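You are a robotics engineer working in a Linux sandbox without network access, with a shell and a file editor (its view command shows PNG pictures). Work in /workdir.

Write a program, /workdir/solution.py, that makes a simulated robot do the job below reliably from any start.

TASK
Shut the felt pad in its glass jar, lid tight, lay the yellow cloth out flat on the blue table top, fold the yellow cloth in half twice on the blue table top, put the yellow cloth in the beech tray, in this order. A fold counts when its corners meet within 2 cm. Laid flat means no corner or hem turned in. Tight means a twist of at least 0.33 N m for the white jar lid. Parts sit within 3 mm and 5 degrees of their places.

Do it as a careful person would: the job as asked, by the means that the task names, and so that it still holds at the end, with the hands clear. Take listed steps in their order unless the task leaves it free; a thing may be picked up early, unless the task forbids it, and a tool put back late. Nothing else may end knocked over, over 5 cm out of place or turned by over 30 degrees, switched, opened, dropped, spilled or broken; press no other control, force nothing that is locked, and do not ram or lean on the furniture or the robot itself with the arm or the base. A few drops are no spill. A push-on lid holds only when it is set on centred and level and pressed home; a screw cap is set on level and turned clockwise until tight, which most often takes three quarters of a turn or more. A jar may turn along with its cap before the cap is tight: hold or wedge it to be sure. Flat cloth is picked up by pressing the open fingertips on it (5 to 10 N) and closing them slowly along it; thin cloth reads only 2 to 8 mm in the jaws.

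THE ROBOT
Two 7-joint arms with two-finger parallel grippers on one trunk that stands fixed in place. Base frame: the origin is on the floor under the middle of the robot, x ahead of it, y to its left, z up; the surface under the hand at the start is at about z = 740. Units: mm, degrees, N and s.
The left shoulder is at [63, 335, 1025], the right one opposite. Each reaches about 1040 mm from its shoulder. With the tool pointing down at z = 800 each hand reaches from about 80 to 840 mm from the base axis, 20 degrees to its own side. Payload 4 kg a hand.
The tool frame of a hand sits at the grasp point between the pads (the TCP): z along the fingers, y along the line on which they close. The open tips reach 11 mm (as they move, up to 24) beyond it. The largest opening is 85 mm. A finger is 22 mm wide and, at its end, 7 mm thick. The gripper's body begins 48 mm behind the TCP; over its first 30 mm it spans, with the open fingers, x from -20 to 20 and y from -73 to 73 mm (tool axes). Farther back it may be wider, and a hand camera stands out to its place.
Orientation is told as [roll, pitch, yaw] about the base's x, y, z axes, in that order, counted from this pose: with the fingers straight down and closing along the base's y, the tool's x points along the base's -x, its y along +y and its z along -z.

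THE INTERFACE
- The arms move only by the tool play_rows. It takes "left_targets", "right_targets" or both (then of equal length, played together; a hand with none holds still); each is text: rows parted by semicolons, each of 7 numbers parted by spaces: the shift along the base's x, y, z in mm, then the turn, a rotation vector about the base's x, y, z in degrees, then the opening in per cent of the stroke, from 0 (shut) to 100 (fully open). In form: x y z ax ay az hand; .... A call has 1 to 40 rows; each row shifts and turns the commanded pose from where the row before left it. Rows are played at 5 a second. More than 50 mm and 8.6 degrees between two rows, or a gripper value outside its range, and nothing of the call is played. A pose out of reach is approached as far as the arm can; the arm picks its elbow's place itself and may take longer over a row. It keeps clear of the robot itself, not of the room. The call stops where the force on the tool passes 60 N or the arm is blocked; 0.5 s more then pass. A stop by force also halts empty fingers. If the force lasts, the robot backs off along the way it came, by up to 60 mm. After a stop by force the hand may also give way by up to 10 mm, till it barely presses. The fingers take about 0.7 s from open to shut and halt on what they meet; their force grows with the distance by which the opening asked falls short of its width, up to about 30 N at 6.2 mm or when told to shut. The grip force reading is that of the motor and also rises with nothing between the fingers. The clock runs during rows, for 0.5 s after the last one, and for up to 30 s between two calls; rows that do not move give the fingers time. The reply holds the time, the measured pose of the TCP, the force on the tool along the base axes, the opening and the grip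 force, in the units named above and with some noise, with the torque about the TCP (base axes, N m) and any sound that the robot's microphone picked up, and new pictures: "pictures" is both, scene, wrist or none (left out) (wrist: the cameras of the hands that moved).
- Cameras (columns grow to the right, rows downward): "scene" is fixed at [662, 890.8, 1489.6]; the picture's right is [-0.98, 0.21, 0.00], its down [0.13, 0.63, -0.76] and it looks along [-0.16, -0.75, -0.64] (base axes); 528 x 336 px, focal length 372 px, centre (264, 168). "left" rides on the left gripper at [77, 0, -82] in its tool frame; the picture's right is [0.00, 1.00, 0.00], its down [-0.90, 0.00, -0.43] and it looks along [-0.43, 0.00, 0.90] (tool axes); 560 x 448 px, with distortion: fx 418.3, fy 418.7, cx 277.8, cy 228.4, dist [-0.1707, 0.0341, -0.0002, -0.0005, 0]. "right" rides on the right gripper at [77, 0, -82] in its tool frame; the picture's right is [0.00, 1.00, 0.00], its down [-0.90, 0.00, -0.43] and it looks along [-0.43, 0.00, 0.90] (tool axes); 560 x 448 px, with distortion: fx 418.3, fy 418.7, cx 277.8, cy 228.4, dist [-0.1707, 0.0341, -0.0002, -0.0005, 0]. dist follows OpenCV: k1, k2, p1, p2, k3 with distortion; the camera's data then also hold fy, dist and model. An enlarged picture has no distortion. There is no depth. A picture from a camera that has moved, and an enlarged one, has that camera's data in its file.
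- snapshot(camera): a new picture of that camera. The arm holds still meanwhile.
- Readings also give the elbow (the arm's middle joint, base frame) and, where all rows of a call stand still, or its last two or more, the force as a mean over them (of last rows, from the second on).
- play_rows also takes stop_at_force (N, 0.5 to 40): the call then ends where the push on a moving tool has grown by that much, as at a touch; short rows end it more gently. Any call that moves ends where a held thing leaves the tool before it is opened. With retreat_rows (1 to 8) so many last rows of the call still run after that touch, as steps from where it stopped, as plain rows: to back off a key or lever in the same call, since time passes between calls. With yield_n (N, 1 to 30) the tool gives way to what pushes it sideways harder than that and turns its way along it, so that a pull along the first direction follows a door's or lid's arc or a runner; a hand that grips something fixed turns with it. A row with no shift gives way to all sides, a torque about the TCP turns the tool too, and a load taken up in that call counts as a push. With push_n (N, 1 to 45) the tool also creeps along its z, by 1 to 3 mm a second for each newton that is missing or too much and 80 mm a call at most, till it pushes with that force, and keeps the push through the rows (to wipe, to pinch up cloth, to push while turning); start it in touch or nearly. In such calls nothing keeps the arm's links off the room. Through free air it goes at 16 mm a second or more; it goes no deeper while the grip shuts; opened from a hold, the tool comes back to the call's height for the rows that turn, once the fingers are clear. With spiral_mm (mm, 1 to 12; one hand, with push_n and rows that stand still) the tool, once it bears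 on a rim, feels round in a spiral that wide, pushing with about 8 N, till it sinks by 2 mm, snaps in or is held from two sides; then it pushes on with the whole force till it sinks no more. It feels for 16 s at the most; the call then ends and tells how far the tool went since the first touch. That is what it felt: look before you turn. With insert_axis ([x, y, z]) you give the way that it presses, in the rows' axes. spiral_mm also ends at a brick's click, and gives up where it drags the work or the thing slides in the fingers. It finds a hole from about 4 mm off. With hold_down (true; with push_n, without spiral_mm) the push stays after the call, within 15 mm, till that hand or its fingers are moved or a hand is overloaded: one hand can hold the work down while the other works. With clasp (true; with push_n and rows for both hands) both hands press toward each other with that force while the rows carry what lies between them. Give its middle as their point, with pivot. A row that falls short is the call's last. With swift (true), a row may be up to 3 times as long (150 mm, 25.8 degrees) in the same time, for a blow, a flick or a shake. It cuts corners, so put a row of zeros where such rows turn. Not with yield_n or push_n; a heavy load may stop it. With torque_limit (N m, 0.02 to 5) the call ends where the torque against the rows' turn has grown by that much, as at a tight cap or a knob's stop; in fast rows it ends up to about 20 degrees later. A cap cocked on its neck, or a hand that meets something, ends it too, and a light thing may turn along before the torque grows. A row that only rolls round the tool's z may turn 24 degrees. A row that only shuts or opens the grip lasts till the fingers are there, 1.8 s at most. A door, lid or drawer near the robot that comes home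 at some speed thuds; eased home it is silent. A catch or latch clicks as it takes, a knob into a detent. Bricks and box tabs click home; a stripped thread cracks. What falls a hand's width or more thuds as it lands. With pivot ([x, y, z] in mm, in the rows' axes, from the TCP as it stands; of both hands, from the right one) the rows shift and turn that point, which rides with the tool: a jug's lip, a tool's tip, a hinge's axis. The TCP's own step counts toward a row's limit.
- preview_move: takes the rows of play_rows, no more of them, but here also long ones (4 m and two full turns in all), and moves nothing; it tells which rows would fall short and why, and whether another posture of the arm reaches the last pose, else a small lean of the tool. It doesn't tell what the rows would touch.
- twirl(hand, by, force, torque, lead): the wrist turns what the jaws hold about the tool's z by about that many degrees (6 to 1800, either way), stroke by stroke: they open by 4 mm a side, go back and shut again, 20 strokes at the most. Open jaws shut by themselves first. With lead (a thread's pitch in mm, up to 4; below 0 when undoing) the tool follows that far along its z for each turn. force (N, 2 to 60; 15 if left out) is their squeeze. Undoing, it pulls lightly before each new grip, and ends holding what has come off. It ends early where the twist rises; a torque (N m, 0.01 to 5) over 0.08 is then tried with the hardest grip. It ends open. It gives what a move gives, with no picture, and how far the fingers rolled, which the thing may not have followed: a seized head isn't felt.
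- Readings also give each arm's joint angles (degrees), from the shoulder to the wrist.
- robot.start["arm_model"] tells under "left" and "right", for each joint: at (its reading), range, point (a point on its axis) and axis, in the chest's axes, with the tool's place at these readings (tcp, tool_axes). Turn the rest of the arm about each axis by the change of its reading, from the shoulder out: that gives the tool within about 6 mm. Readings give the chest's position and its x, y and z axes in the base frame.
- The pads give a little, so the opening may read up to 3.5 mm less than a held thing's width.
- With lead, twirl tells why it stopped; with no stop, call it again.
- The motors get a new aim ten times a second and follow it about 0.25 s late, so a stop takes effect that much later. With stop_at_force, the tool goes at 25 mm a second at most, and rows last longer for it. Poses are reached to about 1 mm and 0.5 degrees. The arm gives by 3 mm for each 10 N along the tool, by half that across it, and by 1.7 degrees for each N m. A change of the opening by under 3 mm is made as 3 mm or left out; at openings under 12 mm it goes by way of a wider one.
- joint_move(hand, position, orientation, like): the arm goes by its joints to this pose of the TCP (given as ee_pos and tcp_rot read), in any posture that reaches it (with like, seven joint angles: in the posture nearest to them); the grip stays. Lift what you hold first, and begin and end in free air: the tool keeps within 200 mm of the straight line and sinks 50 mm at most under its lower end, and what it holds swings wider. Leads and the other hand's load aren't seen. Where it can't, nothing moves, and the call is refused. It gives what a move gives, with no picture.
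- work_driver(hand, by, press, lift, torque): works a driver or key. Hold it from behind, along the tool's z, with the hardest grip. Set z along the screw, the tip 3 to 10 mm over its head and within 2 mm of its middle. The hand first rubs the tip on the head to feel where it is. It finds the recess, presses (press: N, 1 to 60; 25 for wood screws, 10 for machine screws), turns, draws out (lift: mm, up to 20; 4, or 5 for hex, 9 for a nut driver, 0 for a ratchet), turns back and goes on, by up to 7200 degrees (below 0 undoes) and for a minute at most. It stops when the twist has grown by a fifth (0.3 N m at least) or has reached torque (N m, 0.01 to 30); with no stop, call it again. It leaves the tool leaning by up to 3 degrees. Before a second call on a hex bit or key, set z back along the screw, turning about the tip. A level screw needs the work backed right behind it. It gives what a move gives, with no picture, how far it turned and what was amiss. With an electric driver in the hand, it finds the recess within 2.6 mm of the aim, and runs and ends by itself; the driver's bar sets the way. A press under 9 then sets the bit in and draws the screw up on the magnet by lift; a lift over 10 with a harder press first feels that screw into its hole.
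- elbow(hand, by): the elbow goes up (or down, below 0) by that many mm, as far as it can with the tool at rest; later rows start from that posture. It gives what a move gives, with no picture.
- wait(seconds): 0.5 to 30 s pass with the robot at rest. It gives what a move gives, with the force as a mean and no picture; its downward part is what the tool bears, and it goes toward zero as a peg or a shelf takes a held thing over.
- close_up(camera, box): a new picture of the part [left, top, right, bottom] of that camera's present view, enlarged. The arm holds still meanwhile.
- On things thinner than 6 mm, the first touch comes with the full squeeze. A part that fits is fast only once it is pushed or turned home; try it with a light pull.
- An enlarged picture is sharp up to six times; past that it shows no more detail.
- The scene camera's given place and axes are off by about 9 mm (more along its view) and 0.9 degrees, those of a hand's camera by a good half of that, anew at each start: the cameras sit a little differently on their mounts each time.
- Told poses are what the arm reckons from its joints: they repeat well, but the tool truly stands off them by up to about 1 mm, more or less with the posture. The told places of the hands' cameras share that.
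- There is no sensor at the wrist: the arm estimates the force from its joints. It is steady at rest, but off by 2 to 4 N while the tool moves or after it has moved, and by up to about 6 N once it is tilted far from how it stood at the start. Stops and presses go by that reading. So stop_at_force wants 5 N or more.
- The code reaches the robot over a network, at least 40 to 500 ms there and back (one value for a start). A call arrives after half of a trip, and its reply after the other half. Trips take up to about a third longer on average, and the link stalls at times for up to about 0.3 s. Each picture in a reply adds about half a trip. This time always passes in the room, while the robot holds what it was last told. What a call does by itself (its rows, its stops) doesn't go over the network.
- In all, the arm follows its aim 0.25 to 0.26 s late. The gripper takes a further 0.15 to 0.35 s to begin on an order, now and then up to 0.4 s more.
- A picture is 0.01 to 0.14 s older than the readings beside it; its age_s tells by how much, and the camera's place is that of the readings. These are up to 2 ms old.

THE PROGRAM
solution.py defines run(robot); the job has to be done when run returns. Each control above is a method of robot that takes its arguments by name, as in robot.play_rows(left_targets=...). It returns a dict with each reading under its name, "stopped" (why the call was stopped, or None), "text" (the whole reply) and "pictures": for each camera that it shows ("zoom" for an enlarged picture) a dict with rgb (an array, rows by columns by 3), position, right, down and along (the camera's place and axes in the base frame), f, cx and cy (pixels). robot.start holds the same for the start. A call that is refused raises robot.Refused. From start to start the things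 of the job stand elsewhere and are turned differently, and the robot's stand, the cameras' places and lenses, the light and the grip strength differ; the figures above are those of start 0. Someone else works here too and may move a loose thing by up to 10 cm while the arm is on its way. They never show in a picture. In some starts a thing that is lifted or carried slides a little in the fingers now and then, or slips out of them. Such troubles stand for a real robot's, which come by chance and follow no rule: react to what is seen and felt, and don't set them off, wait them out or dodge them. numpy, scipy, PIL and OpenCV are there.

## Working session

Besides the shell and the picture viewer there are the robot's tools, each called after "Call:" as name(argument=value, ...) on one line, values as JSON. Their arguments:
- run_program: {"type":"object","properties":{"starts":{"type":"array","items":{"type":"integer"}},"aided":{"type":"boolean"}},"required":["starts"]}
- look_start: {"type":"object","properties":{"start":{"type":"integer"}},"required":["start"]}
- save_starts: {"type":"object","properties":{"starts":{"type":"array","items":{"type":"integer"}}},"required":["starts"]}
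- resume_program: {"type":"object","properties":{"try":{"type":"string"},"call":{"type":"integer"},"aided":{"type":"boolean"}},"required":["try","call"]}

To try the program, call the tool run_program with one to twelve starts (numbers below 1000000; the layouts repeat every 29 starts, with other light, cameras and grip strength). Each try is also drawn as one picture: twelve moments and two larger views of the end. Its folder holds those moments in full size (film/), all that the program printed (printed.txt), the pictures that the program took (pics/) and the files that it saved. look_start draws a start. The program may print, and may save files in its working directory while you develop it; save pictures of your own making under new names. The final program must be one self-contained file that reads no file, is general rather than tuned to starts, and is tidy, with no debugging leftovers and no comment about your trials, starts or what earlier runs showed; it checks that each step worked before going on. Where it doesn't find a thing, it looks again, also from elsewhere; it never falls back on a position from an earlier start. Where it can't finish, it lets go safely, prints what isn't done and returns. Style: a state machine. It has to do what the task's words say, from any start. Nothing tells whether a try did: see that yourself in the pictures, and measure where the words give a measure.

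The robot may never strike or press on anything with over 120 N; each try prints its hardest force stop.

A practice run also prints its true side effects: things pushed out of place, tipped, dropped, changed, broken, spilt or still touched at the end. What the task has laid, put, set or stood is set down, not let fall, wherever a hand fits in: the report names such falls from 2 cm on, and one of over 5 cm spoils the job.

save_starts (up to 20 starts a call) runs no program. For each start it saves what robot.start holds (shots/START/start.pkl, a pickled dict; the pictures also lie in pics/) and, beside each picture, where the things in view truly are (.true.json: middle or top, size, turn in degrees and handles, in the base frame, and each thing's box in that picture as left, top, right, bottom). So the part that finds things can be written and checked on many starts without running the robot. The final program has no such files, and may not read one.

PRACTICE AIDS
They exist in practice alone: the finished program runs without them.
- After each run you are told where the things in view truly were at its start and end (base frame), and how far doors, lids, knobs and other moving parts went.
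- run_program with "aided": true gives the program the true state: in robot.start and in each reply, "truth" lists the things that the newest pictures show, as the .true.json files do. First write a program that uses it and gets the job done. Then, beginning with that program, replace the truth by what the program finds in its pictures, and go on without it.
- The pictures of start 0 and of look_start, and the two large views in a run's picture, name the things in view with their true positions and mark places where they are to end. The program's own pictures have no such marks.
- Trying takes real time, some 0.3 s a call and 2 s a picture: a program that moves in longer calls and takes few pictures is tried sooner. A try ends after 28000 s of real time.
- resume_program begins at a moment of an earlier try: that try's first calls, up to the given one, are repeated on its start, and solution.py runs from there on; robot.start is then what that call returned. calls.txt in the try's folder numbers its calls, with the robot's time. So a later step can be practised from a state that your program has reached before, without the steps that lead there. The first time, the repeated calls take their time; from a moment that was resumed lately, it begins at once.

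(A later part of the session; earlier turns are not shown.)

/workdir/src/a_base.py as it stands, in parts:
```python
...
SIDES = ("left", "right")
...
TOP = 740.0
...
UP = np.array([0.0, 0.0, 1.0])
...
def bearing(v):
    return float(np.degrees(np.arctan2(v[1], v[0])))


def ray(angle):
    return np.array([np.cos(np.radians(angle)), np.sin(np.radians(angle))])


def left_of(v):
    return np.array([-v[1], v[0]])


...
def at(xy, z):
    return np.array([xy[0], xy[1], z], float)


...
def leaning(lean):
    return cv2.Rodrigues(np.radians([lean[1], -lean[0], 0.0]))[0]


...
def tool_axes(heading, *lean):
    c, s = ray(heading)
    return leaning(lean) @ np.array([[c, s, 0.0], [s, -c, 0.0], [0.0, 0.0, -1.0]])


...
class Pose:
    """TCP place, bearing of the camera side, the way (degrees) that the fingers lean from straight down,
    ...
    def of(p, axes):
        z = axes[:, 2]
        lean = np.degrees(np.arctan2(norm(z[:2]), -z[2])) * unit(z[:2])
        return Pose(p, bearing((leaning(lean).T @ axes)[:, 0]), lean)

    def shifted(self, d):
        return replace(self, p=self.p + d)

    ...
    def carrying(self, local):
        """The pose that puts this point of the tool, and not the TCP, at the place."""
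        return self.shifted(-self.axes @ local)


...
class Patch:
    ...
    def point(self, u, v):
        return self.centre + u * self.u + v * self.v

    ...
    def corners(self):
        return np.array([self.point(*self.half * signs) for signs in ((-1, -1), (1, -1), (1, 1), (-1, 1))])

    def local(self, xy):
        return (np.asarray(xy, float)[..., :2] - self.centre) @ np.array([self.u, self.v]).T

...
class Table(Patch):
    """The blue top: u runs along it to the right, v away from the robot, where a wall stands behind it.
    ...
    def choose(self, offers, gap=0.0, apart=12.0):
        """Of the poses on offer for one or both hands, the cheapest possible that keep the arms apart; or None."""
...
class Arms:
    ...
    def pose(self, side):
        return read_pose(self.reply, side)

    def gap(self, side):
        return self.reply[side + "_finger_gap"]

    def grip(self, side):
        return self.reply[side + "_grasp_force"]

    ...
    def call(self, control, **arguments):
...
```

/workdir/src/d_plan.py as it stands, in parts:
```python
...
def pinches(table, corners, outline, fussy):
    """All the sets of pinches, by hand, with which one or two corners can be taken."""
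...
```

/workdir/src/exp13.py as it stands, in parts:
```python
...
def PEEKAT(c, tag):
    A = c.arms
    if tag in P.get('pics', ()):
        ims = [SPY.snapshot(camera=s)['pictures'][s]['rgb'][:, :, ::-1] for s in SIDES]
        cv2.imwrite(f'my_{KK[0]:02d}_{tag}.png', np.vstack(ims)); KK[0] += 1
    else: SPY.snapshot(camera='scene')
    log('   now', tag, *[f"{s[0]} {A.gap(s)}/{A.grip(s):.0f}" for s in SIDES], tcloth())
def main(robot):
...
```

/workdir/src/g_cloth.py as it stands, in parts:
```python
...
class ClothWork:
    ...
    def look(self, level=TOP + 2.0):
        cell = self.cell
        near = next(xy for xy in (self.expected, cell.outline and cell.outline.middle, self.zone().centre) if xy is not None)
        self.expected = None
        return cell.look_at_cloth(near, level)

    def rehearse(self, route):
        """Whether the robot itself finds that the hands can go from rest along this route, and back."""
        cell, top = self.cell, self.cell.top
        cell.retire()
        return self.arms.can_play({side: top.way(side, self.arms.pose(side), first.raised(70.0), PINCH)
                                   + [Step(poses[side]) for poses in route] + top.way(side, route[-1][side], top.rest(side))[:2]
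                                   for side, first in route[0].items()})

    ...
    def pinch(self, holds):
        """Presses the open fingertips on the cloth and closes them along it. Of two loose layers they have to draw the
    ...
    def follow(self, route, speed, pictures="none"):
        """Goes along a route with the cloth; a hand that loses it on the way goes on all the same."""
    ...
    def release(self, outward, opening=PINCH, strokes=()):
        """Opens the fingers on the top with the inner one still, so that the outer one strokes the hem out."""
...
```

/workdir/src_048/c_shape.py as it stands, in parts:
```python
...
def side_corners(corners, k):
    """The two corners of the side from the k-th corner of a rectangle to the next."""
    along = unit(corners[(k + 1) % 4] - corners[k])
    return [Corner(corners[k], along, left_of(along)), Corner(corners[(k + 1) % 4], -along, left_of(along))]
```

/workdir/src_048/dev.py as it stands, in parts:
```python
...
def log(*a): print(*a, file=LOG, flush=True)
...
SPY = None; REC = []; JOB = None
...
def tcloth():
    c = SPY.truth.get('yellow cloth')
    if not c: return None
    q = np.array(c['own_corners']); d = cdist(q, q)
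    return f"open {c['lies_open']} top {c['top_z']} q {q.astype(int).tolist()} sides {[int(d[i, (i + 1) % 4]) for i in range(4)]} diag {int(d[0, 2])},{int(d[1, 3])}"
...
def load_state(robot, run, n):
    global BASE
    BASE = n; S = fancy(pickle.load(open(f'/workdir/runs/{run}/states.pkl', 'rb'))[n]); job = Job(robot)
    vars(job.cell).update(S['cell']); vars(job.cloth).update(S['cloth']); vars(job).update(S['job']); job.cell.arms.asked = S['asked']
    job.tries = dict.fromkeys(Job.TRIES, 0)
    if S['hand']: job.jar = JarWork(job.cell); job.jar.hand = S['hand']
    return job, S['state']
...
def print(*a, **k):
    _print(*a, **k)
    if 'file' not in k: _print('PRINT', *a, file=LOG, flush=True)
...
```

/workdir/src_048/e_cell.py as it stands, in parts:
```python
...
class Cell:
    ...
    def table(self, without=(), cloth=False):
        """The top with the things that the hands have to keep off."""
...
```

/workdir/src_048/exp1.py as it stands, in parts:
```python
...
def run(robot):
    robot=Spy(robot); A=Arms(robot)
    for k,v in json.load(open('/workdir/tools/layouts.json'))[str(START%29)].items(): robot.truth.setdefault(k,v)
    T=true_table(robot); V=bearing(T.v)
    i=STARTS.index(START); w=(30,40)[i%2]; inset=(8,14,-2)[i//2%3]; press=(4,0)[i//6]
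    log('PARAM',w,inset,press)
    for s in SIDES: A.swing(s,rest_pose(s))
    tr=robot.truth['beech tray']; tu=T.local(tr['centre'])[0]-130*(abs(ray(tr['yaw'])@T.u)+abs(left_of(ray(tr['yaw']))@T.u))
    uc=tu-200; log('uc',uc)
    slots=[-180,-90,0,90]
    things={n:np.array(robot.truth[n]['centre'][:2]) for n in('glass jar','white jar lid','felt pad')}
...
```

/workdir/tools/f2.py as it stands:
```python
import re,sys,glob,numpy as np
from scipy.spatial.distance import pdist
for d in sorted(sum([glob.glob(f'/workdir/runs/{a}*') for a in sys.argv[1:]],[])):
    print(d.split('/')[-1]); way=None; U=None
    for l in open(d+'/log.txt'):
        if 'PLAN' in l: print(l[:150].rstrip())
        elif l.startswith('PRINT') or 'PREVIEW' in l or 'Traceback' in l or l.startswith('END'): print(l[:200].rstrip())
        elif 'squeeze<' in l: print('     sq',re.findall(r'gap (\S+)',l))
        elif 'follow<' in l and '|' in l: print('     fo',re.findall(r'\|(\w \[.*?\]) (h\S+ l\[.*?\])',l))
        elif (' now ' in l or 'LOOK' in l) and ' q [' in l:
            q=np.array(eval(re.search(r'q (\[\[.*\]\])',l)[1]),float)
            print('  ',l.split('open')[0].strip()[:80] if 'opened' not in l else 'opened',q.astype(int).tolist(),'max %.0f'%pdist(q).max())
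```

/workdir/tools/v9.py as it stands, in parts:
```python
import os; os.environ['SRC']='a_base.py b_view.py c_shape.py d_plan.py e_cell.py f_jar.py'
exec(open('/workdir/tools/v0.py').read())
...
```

```bash
cd /workdir && python - <<'E'
import json
L=json.load(open('tools/layouts.json'))
print(type(L), len(L))
k=list(L)[:2] if isinstance(L,dict) else [0,1]
for x in k: print(x, L[x])
E
ls tools; ls shots/3 shots/3/pics; cat tools/b.sh; cat src/b_view.py | head -80
```

```text
<class 'dict'> 29
0 {'beech tray': {'name': 'beech tray', 'centre': [573.0, -310.0, 757.0], 'size': [250.0, 260.0, 35.0], 'yaw': -62.0, 'tilt': 0, 'foot_top_z': [740.0, 775.0], 'box': [179, 92, 273, 149]}, 'blue table top': {'name': 'blue table top', 'top': [600.0, 10.0, 740.0], 'size': [1008.0, 470.0], 'yaw': 90.0}, 'glass jar': {'name': 'glass jar', 'centre': [453.0, 191.0, 770.0], 'size': [58.0, 58.0, 60.0], 'yaw': -68.0, 'tilt': 0, 'foot_top_z': [740.0, 800.0], 'box': [37, 49, 119, 117]}, 'felt pad': {'name': 'felt pad', 'centre': [549.0, 279.0, 752.0], 'size': [34.0, 34.0, 24.0], 'yaw': -8.0, 'tilt': 0, 'foot_top_z': [740.0, 764.0], 'box': [160, 152, 196, 188]}, 'white jar lid': {'name': 'white jar lid', 'centre': [563.0, 424.0, 747.0], 'size': [59.0, 58.0, 14.0], 'yaw': -176.0, 'tilt': 0, 'foot_top_z': [740.0, 754.0], 'box': [286, 153, 341, 208]}, 'yellow cloth': {'name': 'yellow cloth', 'centre': [593.0, 35.0, 763.0], 'corners': [[489.0, 34.0, 748.0], [547.0, -93.0, 741.0], [691.0, -13.0, 752.0], [612.0, 189.0, 751.0]], 'top_z': 806.0, 'own_corners': [[574.0, 23.0, 741.0], [547.0, -93.0, 741.0], [671.0, 83.0, 741.0], [580.0, 193.0, 741.0]], 'lies_open': 0.27, 'box': [-25, 118, 114, 294]}, 'cloth tray': {'name': 'cloth tray', 'top': [573.0, -310.0, 746.0], 'size': [234.0, 244.0], 'yaw': -62.0}}
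1 {'blue table top': {'name': 'blue table top', 'top': [650.0, -90.0, 740.0], 'size': [1008.0, 470.0], 'yaw': 90.0}, 'beech tray': {'name': 'beech tray', 'centre': [565.0, -375.0, 757.0], 'size': [250.0, 260.0, 35.0], 'yaw': -89.0, 'tilt': 0, 'foot_top_z': [740.0, 775.0], 'box': [215, 183, 299, 261]}, 'glass jar': {'name': 'glass jar', 'centre': [484.0, 370.0, 770.0], 'size': [58.0, 58.0, 60.0], 'yaw': 10.0, 'tilt': 0, 'foot_top_z': [740.0, 800.0], 'box': [397, 89, 491, 175]}, 'felt pad': {'name': 'felt pad', 'centre': [564.0, 238.0, 752.0], 'size': [34.0, 34.0, 24.0], 'yaw': -35.0, 'tilt': 0, 'foot_top_z': [740.0, 764.0], 'box': [258, 191, 296, 233]}, 'white jar lid': {'name': 'white jar lid', 'centre': [613.0, 140.0, 747.0], 'size': [59.0, 58.0, 14.0], 'yaw': 20.0, 'tilt': 0, 'foot_top_z': [740.0, 754.0], 'box': [143, 227, 206, 287]}, 'yellow cloth': {'name': 'yellow cloth', 'centre': [601.0, -11.0, 762.0], 'corners': [[532.0, 46.0, 754.0], [535.0, -122.0, 741.0], [732.0, -40.0, 753.0], [672.0, 116.0, 741.0]], 'top_z': 810.0, 'own_corners': [[583.0, 0.0, 741.0], [535.0, -122.0, 741.0], [710.0, -72.0, 741.0], [640.0, 126.0, 741.0]], 'lies_open': 0.26, 'box': [-25, 153, 166, 360]}, 'cloth tray': {'name': 'cloth tray', 'top': [565.0, -375.0, 746.0], 'size': [234.0, 244.0], 'yaw': -89.0}}
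b.sh
col.py
ed.py
f2.py
fails.py
fake.py
feas.py
l.sh
lay.py
layouts.json
lg.sh
looks.py
lp.py
m2.py
mont.py
pinches.py
pp.py
r.sh
show.py
show2.py
show3.py
side.py
sum.py
t50.py
t51.py
t52.py
t53.py
t54.py
t55.py
t56.py
t57.py
t58.py
t59.py
t60.py
tab.py
v0.py
v10.py
v11.py
v9.py
w2.py
zc.py
shots/3:
pics
start.pkl

shots/3/pics:
000_left.json
000_left.png
000_left.true.json
000_right.json
000_right.png
000_right.true.json
000_scene.json
000_scene.png
000_scene.true.json
#!/bin/bash
# build: b.sh [extra files...]
cd /workdir/src; cat [a-h]_*.py "$@" > ../solution.py; cd ..; python -m py_compile solution.py && python -m pyflakes solution.py 2>/dev/null | grep -v "imported but\|redefinition" | head; wc -l solution.py; date


# ---------------------------------------------------------------- pictures

class View:
    """A picture with its camera. `mount` corrects the told camera: a shift (mm) and a turn (degrees) in its axes."""

    def __init__(self, picture, mount=np.zeros(6), cast=(0.0, 0.0)):
        self.picture, self.cast = picture, np.array(cast, np.float32)
        told = np.array([picture["right"], picture["down"], picture["along"]], float).T
        self.position = np.asarray(picture["position"], float) + told @ mount[:3]
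        self.axes = told @ cv2.Rodrigues(np.radians(mount[3:]))[0]
        self.lens = np.array([[picture["f"], 0.0, picture["cx"]], [0.0, picture.get("fy", picture["f"]), picture["cy"]],
                              [0.0, 0.0, 1.0]])
        self.distortion = np.array(picture.get("dist", np.zeros(5)), float)

    def pixels(self, points):
        """Where these points show in the picture."""
        local = (np.asarray(points, float) - self.position) @ self.axes
        plane = np.clip(local[..., :2] / np.maximum(local[..., 2:], 1e-3), -1.5, 1.5)
        x, y, r2 = plane[..., 0], plane[..., 1], (plane ** 2).sum(-1)
        k1, k2, p1, p2, k3 = self.distortion
        scale = 1.0 + r2 * (k1 + r2 * (k2 + r2 * k3))
        bent = np.stack([x * scale + 2 * p1 * x * y + p2 * (r2 + 2 * x * x),
                         y * scale + p1 * (r2 + 2 * y * y) + 2 * p2 * x * y], -1)
        return np.where(r2[..., None] < 1.5, bent * np.diag(self.lens)[:2] + self.lens[:2, 2] - 0.5, -1e3)

    def ground(self, pixels, z):
        """Where the rays through these pixels meet the level z."""
        plane = cv2.undistortPoints(np.asarray(pixels, float).reshape(-1, 1, 2) + 0.5, self.lens, self.distortion)[:, 0]
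        rays = np.column_stack([plane, np.ones(len(plane))]) @ self.axes.T
        return (self.position + rays * (z - self.position[2]) / np.minimum(rays[:, 2:], -1e-3))[:, :2]

    def sample(self, image, xy, z):
        """The image's values at a grid of places on the level z; zero where the picture ends."""
        places = np.concatenate([xy, np.full(xy.shape[:-1] + (1,), z)], -1)
        return cv2.remap(image.astype(np.float32), self.pixels(places).astype(np.float32), None, cv2.INTER_LINEAR)

    @cached_property
    def logs(self):
        return np.log(cv2.GaussianBlur(self.picture["rgb"].astype(np.float32), (0, 0), 0.7) + 4.0)

    @cached_property
    def tints(self):
        """How red (against green) and how yellow (green against blue) each pixel is; grey has neither."""
        return -np.diff(self.logs, axis=2) - self.cast

    @cached_property
    def light(self):
        """Brightness on a log scale, counted from that of the blue top."""
        light = self.logs.mean(2)
        return light - np.median(light[self.blue] if self.blue.any() else light)

    @cached_property
    def blue(self):
        return (self.tints.sum(2) < -0.42) & (self.picture["rgb"][..., 2] > 35)

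    @cached_property
    def yellow(self):
        red, yellow = self.tints.transpose(2, 0, 1)
        return (yellow > 0.22) & (red < 0.42 * yellow) & (red > -0.05) & (self.light > -1.3)

    @cached_property
    def wooden(self):
        red, yellow = self.tints.transpose(2, 0, 1)
        return (yellow > 0.18) & (red >= 0.42 * yellow) & (self.light > -1.0)

    @cached_property
    def orange(self):
        return self.wooden & (self.tints.sum(2) > 0.68)

    @cached_property
    def white(self):
        return (np.abs(self.tints).max(2) < 0.14) & (self.light > 0.1)

    @cached_property
    def hidden(self):
        """Where the black fingers or the picture's border hide the top."""
        grey = (np.abs(self.tints).max(2) < 0.2) & (self.light < 0.3)
        grey = ndimage.binary_opening(grey, iterations=2)
```

View /workdir/start0/pics/000_scene.png

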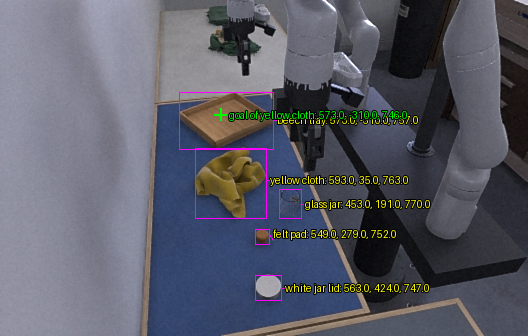

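```bash
cd /workdir && cp -r src src_053 && cat > src/exp14.py <<'E'

STOP = lambda name, clock: False
KK = [0]
def PEEKAT(c, tag):
    A = c.arms
    if tag in P.get('pics', ()):
        ims = [SPY.snapshot(camera=s)['pictures'][s]['rgb'][:, :, ::-1] for s in SIDES]
        cv2.imwrite(f'my_{KK[0]:02d}_{tag}.png', np.vstack(ims)); KK[0] += 1
    else: SPY.snapshot(camera='scene')
    log('   now', tag, *[f"{s[0]} {A.gap(s)}/{A.grip(s):.0f}" for s in SIDES], tcloth())
def main(robot):
    global JOB, PINCH, GATHER
    JOB, state = load_state(robot, P['run'], P['n'])
    c = JOB.cloth; A = c.arms
    for i, (opening, d, roll, k) in enumerate(P['trials']):
        O = c.look(TOP + 4.0); q = O.corners()
        ks = sorted((1, 3), key=lambda j: side_corners(q, j)[0].inward @ c.cell.top.u)
        PINCH, GATHER = opening, (opening - 14.0) / 2
        cs = [replace(x, inset=13.0, outer=d - opening, exact=True, roll=roll) for x in side_corners(q, ks[k])]
        found = sorted(pinches(c.cell.table(), cs, O, 1.0), key=cost_of)
        holds = next(h for h in found if c.rehearse([h]))
        log('  PLAN trial', opening, d, roll, k, {s: (h.point, h.lean, round(h.heading)) for s, h in holds.items()})
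        try: c.pinch(holds)
        except Trouble as t:
            print(t); continue
        down = {s: A.pose(s) for s in SIDES}
        c.follow([{s: p.shifted(at(holds[s].closing * 25, 110)) for s, p in down.items()}], 120.)
        A.call('wait', seconds=0.8); PEEKAT(c, 'hung')
        c.follow([{s: p.shifted(at(holds[s].closing * -4, 25)) for s, p in down.items()},
                  {s: Pose(p.p + UP * 2, p.heading, holds[s].lean - holds[s].closing * roll / 2) for s, p in down.items()}], 80.)
        c.release({s: -h.closing for s, h in holds.items()}, PINCH)
    c.look(TOP + 4.0)
E
cat > src/p.py <<'E'
P = dict(run='028_start3', n=174, pics=('half','shut','hung'), trials=[(50.,36.,8.,0),(62.,52.,7.,1),(72.,62.,6.,0),(80.,87.,0.,1)])
E
tools/b.sh dev.py exp14.py p.py; cat tools/w2.py
```

```text
2183 solution.py
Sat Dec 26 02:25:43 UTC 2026
import cv2,numpy as np,glob,sys
# both wrist cameras of my_*.png pairs, one row per run
rows=[]; S=float(sys.argv[1])
for r in sys.argv[2:]:
    ims=[cv2.imread(f) for f in sorted(glob.glob(f'/workdir/runs/{r}*/my_*'))]
    rows.append(cv2.resize(np.hstack([np.vstack([im[110:448,40:520],im[558:,40:520]]) for im in ims]),None,fx=S,fy=S,interpolation=cv2.INTER_AREA))
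w=max(r.shape[1] for r in rows)
cv2.imwrite('/workdir/out/m.png',np.vstack([np.pad(r,((0,4),(0,w-r.shape[1]),(0,0))) for r in rows]))
```

Call:
resume_program(try="028_start3", call=174, aided=true)

```text
start 3: the program ran to its end; ended at 631 s after 114 calls; force stops 0; side effects: none; picture: runs/054_start3/film.png
truly, at the start (base frame, mm): glass jar middle [612.0, 37.0, 770.0], turned 30.0 degrees; felt pad middle [754.0, 148.0, 752.0], turned -19.0 degrees; white jar lid middle [623.0, 242.0, 747.0], turned 144.0 degrees; yellow cloth middle [683.0, -120.0, 764.0], its own corners [[663.0, -126.0, 741.0], [650.0, -242.0, 741.0], [787.0, -109.0, 741.0], [732.0, 23.0, 749.0]], 22% lying open; blue table top top [700.0, -140.0, 740.0], turned 90.0 degrees; cloth tray top [734.0, -454.0, 746.0], turned -98.0 degrees
truly, at the end (base frame, mm): glass jar middle [503.0, 322.0, 770.0], turned -49.0 degrees; white jar lid middle [503.0, 322.0, 796.0], turned 130.0 degrees; yellow cloth middle [617.0, 6.0, 747.0], its own corners [[520.0, 120.0, 741.0], [537.0, -148.0, 741.0], [539.0, -150.0, 741.0], [594.0, 113.0, 741.0]], 41% lying open; blue table top top [700.0, -140.0, 740.0], turned 90.0 degrees; cloth tray top [734.0, -454.0, 746.0], turned -98.0 degrees; short maple divider middle [415.0, 542.0, 769.0], turned -90.0 degrees; short maple divider middle [415.0, 572.0, 769.0], turned -90.0 degrees; short maple divider middle [415.0, 602.0, 769.0], turned -90.0 degrees; short maple divider middle [415.0, 632.0, 769.0], turned -90.0 degrees; short maple divider middle [415.0, 662.0, 769.0], turned -90.0 degrees; slotted holder middle [415.0, 632.0, 750.0], turned -90.0 degrees; short maple divider middle [415.0, 692.0, 769.0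], turned -90.0 degrees; short maple divider middle [415.0, 722.0, 769.0], turned -90.0 degrees
```

```bash
cd /workdir && python tools/f2.py 054; ls runs/054_start3; python tools/w2.py 0.5 054
```

```text
054_start3
   LOOK share 0.506 whole True flat False sides [354. 186. 359. 187.] miss 7 TRUE [[537, 209, 743], [538, -149, 743], [541, -152, 741], [538, 204, 741]] max 361
[6] PREVIEW rehearse<main left : row 9 (row 9: the arm would meet the other arm; short by 8.0 mm and 0.0 degrees)
[7] PREVIEW rehearse<main left : row 5 (row 5: the arm would meet the other arm; short by 17.0 mm and 0.0 degrees)
  PLAN trial 50.0 36.0 8.0 0 {'left': (array([ 550.7, -121.2]), array([39.9,  4.6]), 181), 'right': (array([ 712.1, -118.7]), array([23.9,  4.4]), 181
   now pressed l 50.8/1 r 50.4/2 [[536, 209, 743], [538, -150, 742], [542, -153, 741], [538, 204, 741]] max 362
   now half l 13.7/4 r 14.8/2 [[537, 209, 743], [538, -133, 740], [542, -129, 741], [538, 204, 741]] max 342
   now shut l 2.3/25 r 2.3/24 [[531, 202, 742], [546, -122, 741], [551, -123, 741], [538, 203, 741]] max 326
     fo [('l [ 543.7 -101.2  875.7]', 'h-179 l[39 13]'), ('r [711.8 -98.9 877.4]', 'h-179 l[24 12]')]
   now hung l 2.3/25 r 2.0/25 [[525, 187, 742], [543, -97, 847], [547, -97, 847], [532, 188, 741]] max 304
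     fo [('l [ 546.8 -126.9  772.3]', 'h-179 l[40  1]'), ('r [ 715.1 -123.1  776.1]', 'h-179 l[24  0]')]
   opened [[525, 187, 742], [548, -129, 742], [549, -129, 741], [532, 188, 741]] max 317
   LOOK share 0.494 whole True flat False sides [351. 187. 342. 188.] miss 11 TRUE [[525, 187, 742], [550, -136, 741], [546, -128, 741], [532, 188, 741]] max 324
  PLAN trial 62.0 52.0 7.0 1 {'left': (array([699.8, 144.7]), array([ 0.1, -3.5]), 1), 'right': (array([538.4, 141.4]), array([24.1, -3. ]), 1)}
   now pressed l 63.2/2 r 63.2/2 [[526, 188, 742], [550, -136, 741], [546, -128, 741], [533, 189, 741]] max 325
   now half l 12.7/2 r 14.8/1 [[526, 152, 743], [550, -136, 741], [546, -128, 741], [534, 152, 741]] max 289
     sq ['7.2/14', '2.3/25']
     sq ['7.5/12']
     sq ['7.5/11']
   now shut l 7.5/11 r 2.3/24 [[526, 142, 744], [550, -136, 741], [546, -129, 741], [535, 142, 741]] max 279
     fo [('l [700.6 123.9 879.6]', 'h1 l[  0 -11]'), ('r [539.1 120.8 876.4]', 'h1 l[ 24 -10]')]
   now hung l 7.5/10 r 2.3/24 [[527, 117, 853], [547, -135, 741], [544, -129, 741], [641, 139, 741]] max 290
     fo [('l [700.3 148.  772.5]', 'h1 l[0 0]'), ('r [537.9 147.1 770.6]', 'h1 l[24  1]')]
   opened [[530, 159, 741], [547, -135, 741], [544, -129, 741], [623, 129, 741]] max 294
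   LOOK share 0.471 whole True flat False sides [339. 179. 324. 187.] miss 28 TRUE [[535, 180, 741], [547, -135, 741], [544, -129, 741], [623, 129, 741]] max 315
  PLAN trial 72.0 62.0 6.0 0 {'left': (array([546.7, -96.1]), array([24.1,  2.1]), 178), 'right': (array([ 707.5, -102.4]), array([0.1, 3. ]), -2)}
   now pressed l 73.6/3 r 73.6/2 [[535, 180, 741], [547, -135, 741], [544, -129, 741], [623, 129, 741]] max 315
   now half l 14.0/4 r 12.7/1 [[535, 180, 741], [543, -108, 742], [542, -107, 741], [623, 129, 741]] max 288
     sq ['2.3/25']
   now shut l 6.0/18 r 2.3/25 [[533, 179, 742], [544, -99, 742], [542, -99, 741], [622, 128, 741]] max 278
     fo [('l [548.  -74.3 875.8]', 'h178 l[24  8]'), ('r [708.4 -81.1 876.5]', 'h-3 l[1 9]')]
   now hung l 5.6/17 r 2.3/25 [[523, 166, 749], [544, -73, 850], [550, -76, 835], [618, 121, 741]] max 260
     fo [('l [ 548.3 -100.9  771.4]', 'h178 l[24 -1]'), ('r [ 707.6 -104.4  769.9]', 'h-3 l[0 0]')]
   opened [[516, 154, 749], [533, -134, 743], [540, -121, 741], [613, 115, 741]] max 289
   LOOK share 0.459 whole True flat False sides [332. 183. 315. 184.] miss 37 TRUE [[516, 154, 749], [538, -144, 741], [537, -142, 741], [613, 115, 741]] max 299
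  PLAN trial 80.0 87.0 0.0 1 {'left': (array([694.6,  88.6]), array([0., 0.]), 5), 'right': (array([538.8,  74.2]), array([23.9,  2.2]), 5)}
   now pressed l 81.2/3 r 80.9/2 [[515, 151, 743], [538, -144, 741], [537, -142, 741], [613, 115, 741]] max 296
   now half l 14.0/2 r 14.0/4 [[524, 92, 741], [539, -147, 741], [537, -144, 741], [610, 95, 741]] max 252
     sq ['4.8/25']
   now shut l 4.8/25 r 3.2/25 [[519, 82, 740], [534, -147, 741], [532, -145, 741], [605, 95, 741]] max 252
     fo [('l [696.4  63.4 875.8]', 'h5 l[0 0]'), ('r [542.6  48.9 874.4]', 'h5 l[24  2]')]
   now hung l 4.0/24 r 2.9/25 [[526, 57, 834], [532, -151, 742], [535, -150, 741], [595, 58, 831]] max 236
     fo [('l [695.2  86.3 772.3]', 'h5 l[0 0]'), ('r [540.9  75.1 770.2]', 'h5 l[24  2]')]
   opened [[523, 116, 741], [537, -148, 741], [539, -150, 741], [595, 111, 741]] max 267
   LOOK share 0.397 whole True flat False sides [281. 188. 274. 184.] miss 78 TRUE [[520, 120, 741], [537, -148, 741], [539, -150, 741], [594, 113, 741]] max 271
END 630.5 real 449
calls.txt
film
film.png
log.txt
my_00_half.png
my_01_shut.png
my_02_hung.png
my_03_half.png
my_04_shut.png
my_05_hung.png
my_06_half.png
my_07_shut.png
my_08_hung.png
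my_09_half.png
my_10_shut.png
my_11_hung.png
pics
printed.txt
rec.pkl
solution.py
```

View /workdir/out/m.png

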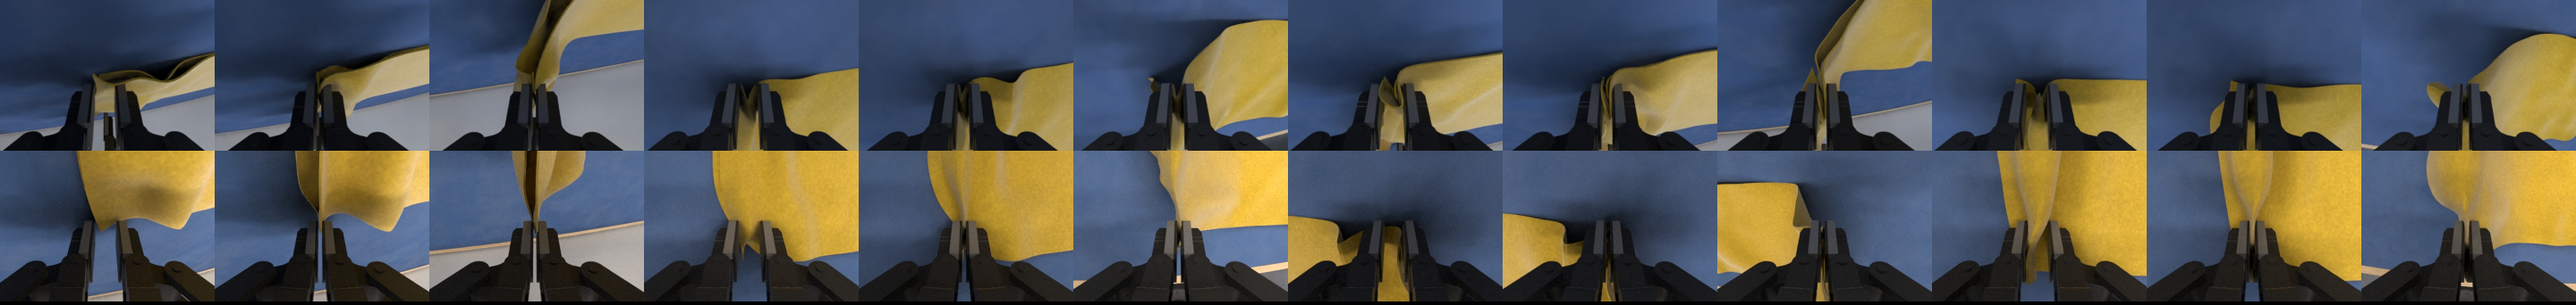

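```bash
cd /workdir && python - <<'E'
import cv2,numpy as np,glob
fs=sorted(glob.glob('runs/054_start3/my_*'))
ims=[cv2.imread(f) for f in fs]
top=np.hstack([cv2.resize(im[150:400,150:430],None,fx=2,fy=2) for im in ims[:3]])
bot=np.hstack([cv2.resize(im[150:400,150:430],None,fx=2,fy=2) for im in ims[6:9]])
cv2.imwrite('out/m.png',np.vstack([top,bot]))
E
```

```text
(no output)
```

View /workdir/out/m.png

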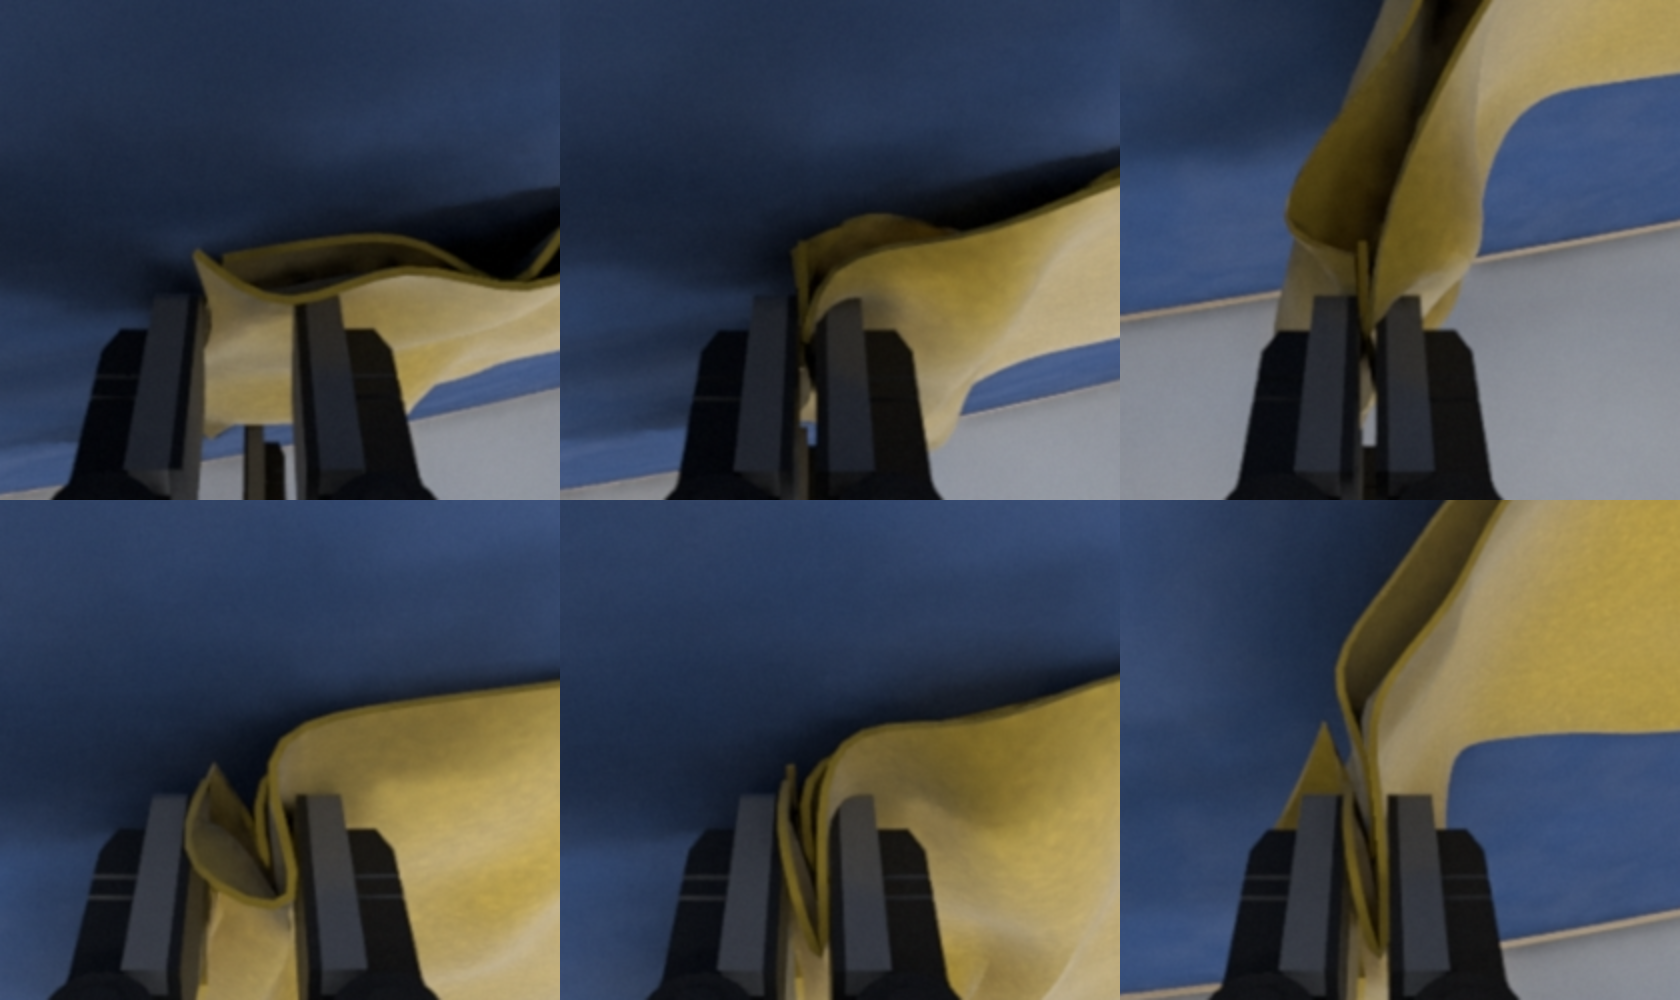

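```bash
cd /workdir && cat > tools/t61.py <<'E'
import sys,json,numpy as np,itertools
sys.path.insert(0,'/workdir')
src=''.join(open(f'/workdir/src/{n}').read() for n in ('a_base.py',))
exec(src)
L=json.load(open('/workdir/tools/layouts.json'))
def face(T,u,v,z,lam,tilt,sense):
    base=tool_axes(bearing(T.u*sense),0.,0.)
    ax=leaning(T.v*lam)@leaning(T.u*tilt)@base
    return Pose.of(at(T.point(u,v),z),ax).carrying([0,0,22.])
for k,l in L.items():
    t=l['blue table top']; c=np.array(t['top'][:2]); u=ray(t['yaw']); 
    if left_of(u)@c<0: u=-u
    T=Table(c,u,np.array([504.,235.]))
    tray=T.local(l['beech tray']['centre'])
    row=''
    for u0 in range(-300,41,40):
        out=[]
        for lam in (40.,28.):
            offers={}
            for side,du in (('left',-80),('right',80)):
                offers[side]=[replace(face(T,u0+du,-250-12,752,lam,tilt,s),cost=abs(tilt)) for tilt in range(-40,41,8) for s in (1,-1)]
            h=T.choose(offers,50.)
            out.append('--' if not h else '%02d'%min(99,max(p.cost for p in h.values())))
        offers={}
        for side,du in (('left',-80),('right',80)):
            offers[side]=[replace(face(T,u0+du,85,750,lam,tilt,s),cost=abs(tilt)+abs(lam+40)) for tilt in range(-24,25,12) for s in (1,-1) for lam in range(-40,41,10)]
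        h=T.choose(offers,30.)
        out.append('---' if not h else '%+03d'%max(p.lean@T.v for p in h.values()))
        row+=' '+'/'.join(out)
    print('%2s'%k,c.astype(int),'%4d'%bearing(T.v),'d%d'%(c@T.v),'tray%d'%tray[0],row)
E
python tools/t61.py
```

```text
 0 [600  10]    0 d600 tray320  --/32/+40 --/40/+29 --/--/+20 --/32/+20 --/24/+10 --/16/+10 --/08/+00 --/00/+00 --/00/+00
 1 [650 -90]    0 d650 tray285  --/40/+29 --/24/+20 --/16/+20 --/08/+10 --/00/+10 --/00/+10 --/00/+10 --/08/+10 --/08/+20
 2 [700 -90]    0 d700 tray312  24/32/+40 24/08/+29 16/08/+29 08/00/+20 00/00/+20 00/00/+20 00/00/+20 08/00/+20 16/00/+20Traceback (most recent call last):
  File "/workdir/tools/t61.py", line 14, in <module>
    tray=T.local(l['beech tray']['centre'])
                 ~^^^^^^^^^^^^^^
KeyError: 'beech tray'
```

```bash
cd /workdir && sed -i "s/tray=T.local(l\['beech tray'\]\['centre'\])/tray=T.local(l['beech tray']['centre']) if 'beech tray' in l else [0]/" tools/t61.py && python tools/t61.py
```

```text
 0 [600  10]    0 d600 tray320  --/32/+40 --/40/+29 --/--/+20 --/32/+20 --/24/+10 --/16/+10 --/08/+00 --/00/+00 --/00/+00
 1 [650 -90]    0 d650 tray285  --/40/+29 --/24/+20 --/16/+20 --/08/+10 --/00/+10 --/00/+10 --/00/+10 --/08/+10 --/08/+20
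 2 [700 -90]    0 d700 tray312  24/32/+40 24/08/+29 16/08/+29 08/00/+20 00/00/+20 00/00/+20 00/00/+20 08/00/+20 16/00/+20
 3 [ 700 -140]    0 d700 tray0  24/08/+29 16/00/+29 08/00/+20 00/00/+20 00/00/+20 00/00/+20 08/00/+20 16/00/+29 24/08/+29
 4 [ 523 -488]  -45 d714 tray311  00/00/--- 00/00/--- 00/00/--- 00/00/--- 00/00/--- 08/08/--- 16/16/--- 24/24/--- 32/32/---
 5 [600  10]    0 d600 tray314  --/32/+40 --/40/+29 --/--/+20 --/32/+20 --/24/+10 --/16/+10 --/08/+00 --/00/+00 --/00/+00
 6 [ 650 -140]    0 d650 tray303  --/16/+20 --/16/+20 --/08/+10 --/00/+10 --/00/+10 --/00/+10 --/08/+10 --/16/+20 --/16/+20
 7 [500 -40]    0 d500 tray215  --/--/+10 --/--/+00 --/--/+00 --/--/-10 --/--/-10 --/--/-10 --/--/-10 --/--/-10 --/--/-10
 8 [650 -40]    0 d650 tray225  --/32/+29 --/40/+29 --/24/+20 --/16/+20 --/08/+20 --/00/+10 --/00/+10 --/00/+10 --/00/+10
 9 [550  10]    0 d550 tray300  --/40/+29 --/--/+20 --/--/+10 --/--/+10 --/--/+00 --/--/+00 --/--/-10 --/--/-10 --/--/-10
10 [559 502]   45 d750 tray0  --/32/--- --/32/--- --/32/--- --/--/--- --/--/--- --/40/--- 32/32/--- 24/24/--- 16/16/---
11 [ 431 -559]  -45 d700 tray279  00/00/--- 00/00/--- 08/08/--- 16/16/--- 32/24/--- 32/24/--- --/40/--- --/--/--- --/--/---
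14 [700  10]    0 d700 tray295  24/16/+39 32/24/+39 32/24/+29 24/32/+29 16/08/+29 16/00/+20 08/00/+20 00/00/+20 00/00/+20
16 [594 467]   45 d750 tray0  --/32/--- --/40/--- --/--/--- --/--/--- --/40/--- 32/32/--- 24/24/--- 16/16/--- 08/08/---
17 [650  10]    0 d650 tray217  32/24/+29 --/32/+29 --/40/+29 --/40/+29 --/16/+20 --/08/+20 --/08/+10 --/00/+10 --/00/+10
18 [700 -40]    0 d700 tray251  32/24/+39 32/32/+40 24/32/+29 16/08/+29 08/00/+20 08/00/+20 00/00/+20 00/00/+20 08/00/+20
19 [500 -40]    0 d500 tray226  --/--/+10 --/--/+00 --/--/+00 --/--/-10 --/--/-10 --/--/-10 --/--/-10 --/--/-10 --/--/-10
20 [500 -40]    0 d500 tray290  --/--/+10 --/--/+00 --/--/+00 --/--/-10 --/--/-10 --/--/-10 --/--/-10 --/--/-10 --/--/-10
21 [500 -40]    0 d500 tray279  --/--/+10 --/--/+00 --/--/+00 --/--/-10 --/--/-10 --/--/-10 --/--/-10 --/--/-10 --/--/-10
22 [ 573 -559]  -45 d800 tray205  00/00/--- 00/00/--- 00/00/--- 00/00/--- 00/00/--- 08/08/--- 16/16/--- 24/16/--- 32/24/---
23 [650 -90]    0 d650 tray220  --/40/+29 --/24/+20 --/16/+20 --/08/+10 --/00/+10 --/00/+10 --/00/+10 --/08/+10 --/08/+20
25 [600 -40]    0 d600 tray256  --/40/+29 --/32/+20 --/32/+20 --/24/+10 --/16/+10 --/08/+00 --/00/+00 --/00/+00 --/08/+00
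26 [650 -90]    0 d650 tray301  --/40/+29 --/24/+20 --/16/+20 --/08/+10 --/00/+10 --/00/+10 --/00/+10 --/08/+10 --/08/+20
27 [600 -40]    0 d600 tray334  --/40/+29 --/32/+20 --/32/+20 --/24/+10 --/16/+10 --/08/+00 --/00/+00 --/00/+00 --/08/+00
28 [700  10]    0 d700 tray289  24/16/+39 32/24/+39 32/24/+29 24/32/+29 16/08/+29 16/00/+20 08/00/+20 00/00/+20 00/00/+20
12 [700 -40]    0 d700 tray0  32/24/+39 32/32/+40 24/32/+29 16/08/+29 08/00/+20 08/00/+20 00/00/+20 00/00/+20 08/00/+20
13 [650 -90]    0 d650 tray0  --/40/+29 --/24/+20 --/16/+20 --/08/+10 --/00/+10 --/00/+10 --/00/+10 --/08/+10 --/08/+20
15 [559 502]   45 d750 tray0  --/32/--- --/32/--- --/32/--- --/--/--- --/--/--- --/40/--- 32/32/--- 24/24/--- 16/16/---
24 [629 431]   45 d749 tray0  --/40/--- --/--/--- --/40/--- 32/32/--- 32/24/--- 24/24/--- 16/16/--- 08/08/--- 00/00/---
```

```bash
cd /workdir && ls runs/050_start3 runs/051_start3 runs/052_start3 runs/049_start3| grep my_; python tools/w2.py 0.7 050 051 052; python tools/f2.py 050 051; grep -n "def pinch" -A42 runs/051_start3/solution.py | sed -n '/def pinch(self/,$p' | head -50
```

```text
my_00_tent.png
my_01_shut.png
my_02_hung.png
my_03_glide.png
my_00_tent.png
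my_01_shut.png
my_02_hung.png
my_03_glide.png
my_00_raised.png
my_01_tent.png
my_02_shut.png
my_03_hung.png
my_00_tent.png
my_01_shut.png
my_02_hung.png
my_03_landed.png
050_start3
   LOOK share 0.506 whole True flat False sides [354. 186. 359. 187.] miss 7 TRUE [[537, 209, 743], [538, -149, 743], [541, -152, 741], [538, 204, 741]] max 361
  PLAN fold True span 165->0.0 cost 158 turn 23 way 22 edge [-152    0] l[-165   14] cl-0 tilt8 r[-166 -150] cl-0 tilt24
   now pinched l 3.2/25 r 50.1/0 [[565, 207, 743], [563, -145, 743], [567, -148, 741], [566, 203, 741]] max 355
   now tent l 2.3/25 r 60.1/0 [[578, 201, 743], [579, -141, 743], [582, -144, 741], [578, 199, 741]] max 345
   now shut l 2.3/25 r 2.0/25 [[575, 196, 742], [571, -126, 743], [582, -141, 741], [578, 198, 742]] max 339
     fo [('l [682.6  34.7 987.4]', 'h23 l[  4 -11]'), ('r [522.1 -37.8 990.4]', 'h22 l[22  9]')]
     fo [('l [714.  222.5 986.1]', 'h23 l[  4 -11]'), ('r [554.4 150.2 989.6]', 'h23 l[22  9]')]
   now hung l 2.0/25 r 2.0/25 [[579, 169, 804], [571, 156, 804], [759, 219, 741], [690, 237, 741]] max 208
     fo [('l [770.5  88.7 904.7]', 'h23 l[  9 -22]'), ('r [617.2  13.7 909.3]', 'h23 l[11  5]')]
   now grazed l 2.0/25 r 2.0/25 [[619, 72, 741], [609, 27, 741], [785, 134, 741], [708, 189, 753]] max 206
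     fo [('l [827.4 -58.8 795.5]', 'h23 l[ 25 -29]'), ('r [ 688.5 -152.4  792.4]', 'h23 l[-7 49]')]
   now glide l 2.0/25 r 2.0/25 [[671, 21, 741], [638, -20, 741], [804, 108, 741], [773, 104, 755]] max 210
     fo [('l [832.7 -84.1 778.2]', 'h23 l[ 32 -13]'), ('r [ 694.7 -172.3  768.5]', 'h23 l[-7 49]')]
   now landed l 2.0/25 r 2.0/25 [[670, 10, 741], [643, -23, 741], [812, 106, 741], [781, 96, 755]] max 213
   opened [[670, 12, 741], [643, -23, 741], [812, 106, 741], [782, 96, 754]] max 213
   LOOK share 0.335 whole True flat False sides [299. 125. 248. 156.] miss 112 TRUE [[670, 12, 741], [643, -23, 741], [812, 106, 741], [782, 96, 754]] max 213
END 509.8 real 136
051_start3
   LOOK share 0.506 whole True flat False sides [354. 187. 359. 187.] miss 7 TRUE [[537, 209, 743], [538, -149, 743], [541, -152, 741], [538, 204, 741]] max 361
  PLAN fold True span 165->0.0 cost 158 turn 23 way 22 edge [-152    0] l[-165   13] cl-0 tilt8 r[-165 -151] cl-0 tilt24
     sq ['6.4/8']
     sq ['6.4/9']
     sq ['6.4/9']
   now pinched l 6.4/9 r 50.1/0 [[558, 209, 743], [560, -147, 743], [563, -150, 741], [559, 204, 741]] max 359
   now raised l 2.3/25 r 80.0/0 [[614, 187, 743], [595, -115, 744], [596, -122, 741], [615, 182, 741]] max 310
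   now tent l 2.3/25 r 80.0/0 [[614, 187, 743], [595, -115, 744], [596, -122, 741], [615, 182, 741]] max 310
     sq ['4.0/25']
   now shut l 2.3/25 r 4.0/25 [[609, 174, 743], [593, -107, 743], [595, -119, 741], [610, 170, 741]] max 293
     fo [('l [682.6  34.5 987.4]', 'h23 l[  5 -11]'), ('r [522.4 -37.  989.6]', 'h23 l[22  9]')]
     fo [('l [714.6 221.8 985.8]', 'h23 l[  5 -11]'), ('r [554.3 150.2 989.9]', 'h23 l[22 10]')]
   now hung l 2.3/25 r 4.0/25 [[542, 159, 824], [551, 127, 830], [561, 136, 788], [549, 159, 823]] max 47
END 516.5 real 137
1639:    def pinch(self, holds):
1640-        """Presses the open fingertips on the cloth and closes them along it. That gets only the upper one of two loose
1641-        layers, so a hand at such an edge waits till the other has raised both into a tent, and then shuts on that."""
1642-        arms = self.arms
1643-        self.set_on(holds, PINCH)
1644-        pressing = {side: hold for side, hold in holds.items() if not hold.loose}
1645-        self.press(pressing)
1646-        arms.play({side: [Step(hold.gathered(arms.pose(side), 14.0), 14.0, rows=6, ramp=True), Step(rows=2)]
1647-                   for side, hold in pressing.items()}, push_n=8.0, insert_axis=DOWN)
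1648-        arms.play({side: [Step(gap=0.0), Step(arms.pose(side).raised(5.0), rows=3), Step(rows=2)] for side in pressing})
1649-        self.squeeze(pressing)
1650-        PEEKAT(self, 'pinched')
1651-        for side in holds.keys() - pressing.keys():
1652-            other = OTHER[side]
1653-            away = at(unit(holds[other].point - holds[side].point), 0.0)
1654-            astride = holds[side].shifted(away * (DRAW + DEEP))
1655-            arms.play({other: [Step(arms.pose(other).shifted(away * DRAW + UP * TENT), speed=60.0), Step(rows=2)],
1656-                       side: [Step(astride.raised(70.0), 80.0)]})
1657-            PEEKAT(self, 'raised')
1658-            arms.play({side: [Step(astride.raised(HOVER), speed=100.0), Step(rows=1)]})
1659-            PEEKAT(self, 'tent')
1660-            arms.play({side: [Step(gap=12.0, rows=4, ramp=True), Step(gap=0.0), Step(arms.pose(side).raised(3.0), rows=3)]})
1661-            self.squeeze([side])
1662-            PEEKAT(self, 'shut')
1663-        if not self.holds_all(holds):
1664-            self.release({side: -hold.closing for side, hold in holds.items()})
1665-            raise Trouble("the fingers caught no cloth")
1666-
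1667-    def squeeze(self, sides):
1668-        """The fingers halt on bunched cloth, which then gives way; they are eased and shut again till they are firm."""
1669-        arms = self.arms
1670-        for _ in range(3):
1671-            slack = [side for side in sides if arms.grip(side) < 17.0 or arms.gap(side) > 5.5]
1672-            if slack:
1673-                arms.play({side: [Step(gap=REGRIP), Step(gap=0.0), Step(arms.pose(side).raised(0.5), rows=2)] for side in slack})
1674-
1675-    def holds_all(self, holds):
1676-        return all(self.arms.gap(side) > 1.2 for side in holds)
1677-
1678-    def follow(self, route, speed, pictures="none"):
1679-        """Goes along a route with the cloth; a hand that loses it on the way goes on all the same."""
1680-        ways = {side: [Step(poses[side], speed=speed) for poses in route] for side in route[0]}
1681-        if pictures != "none":
```

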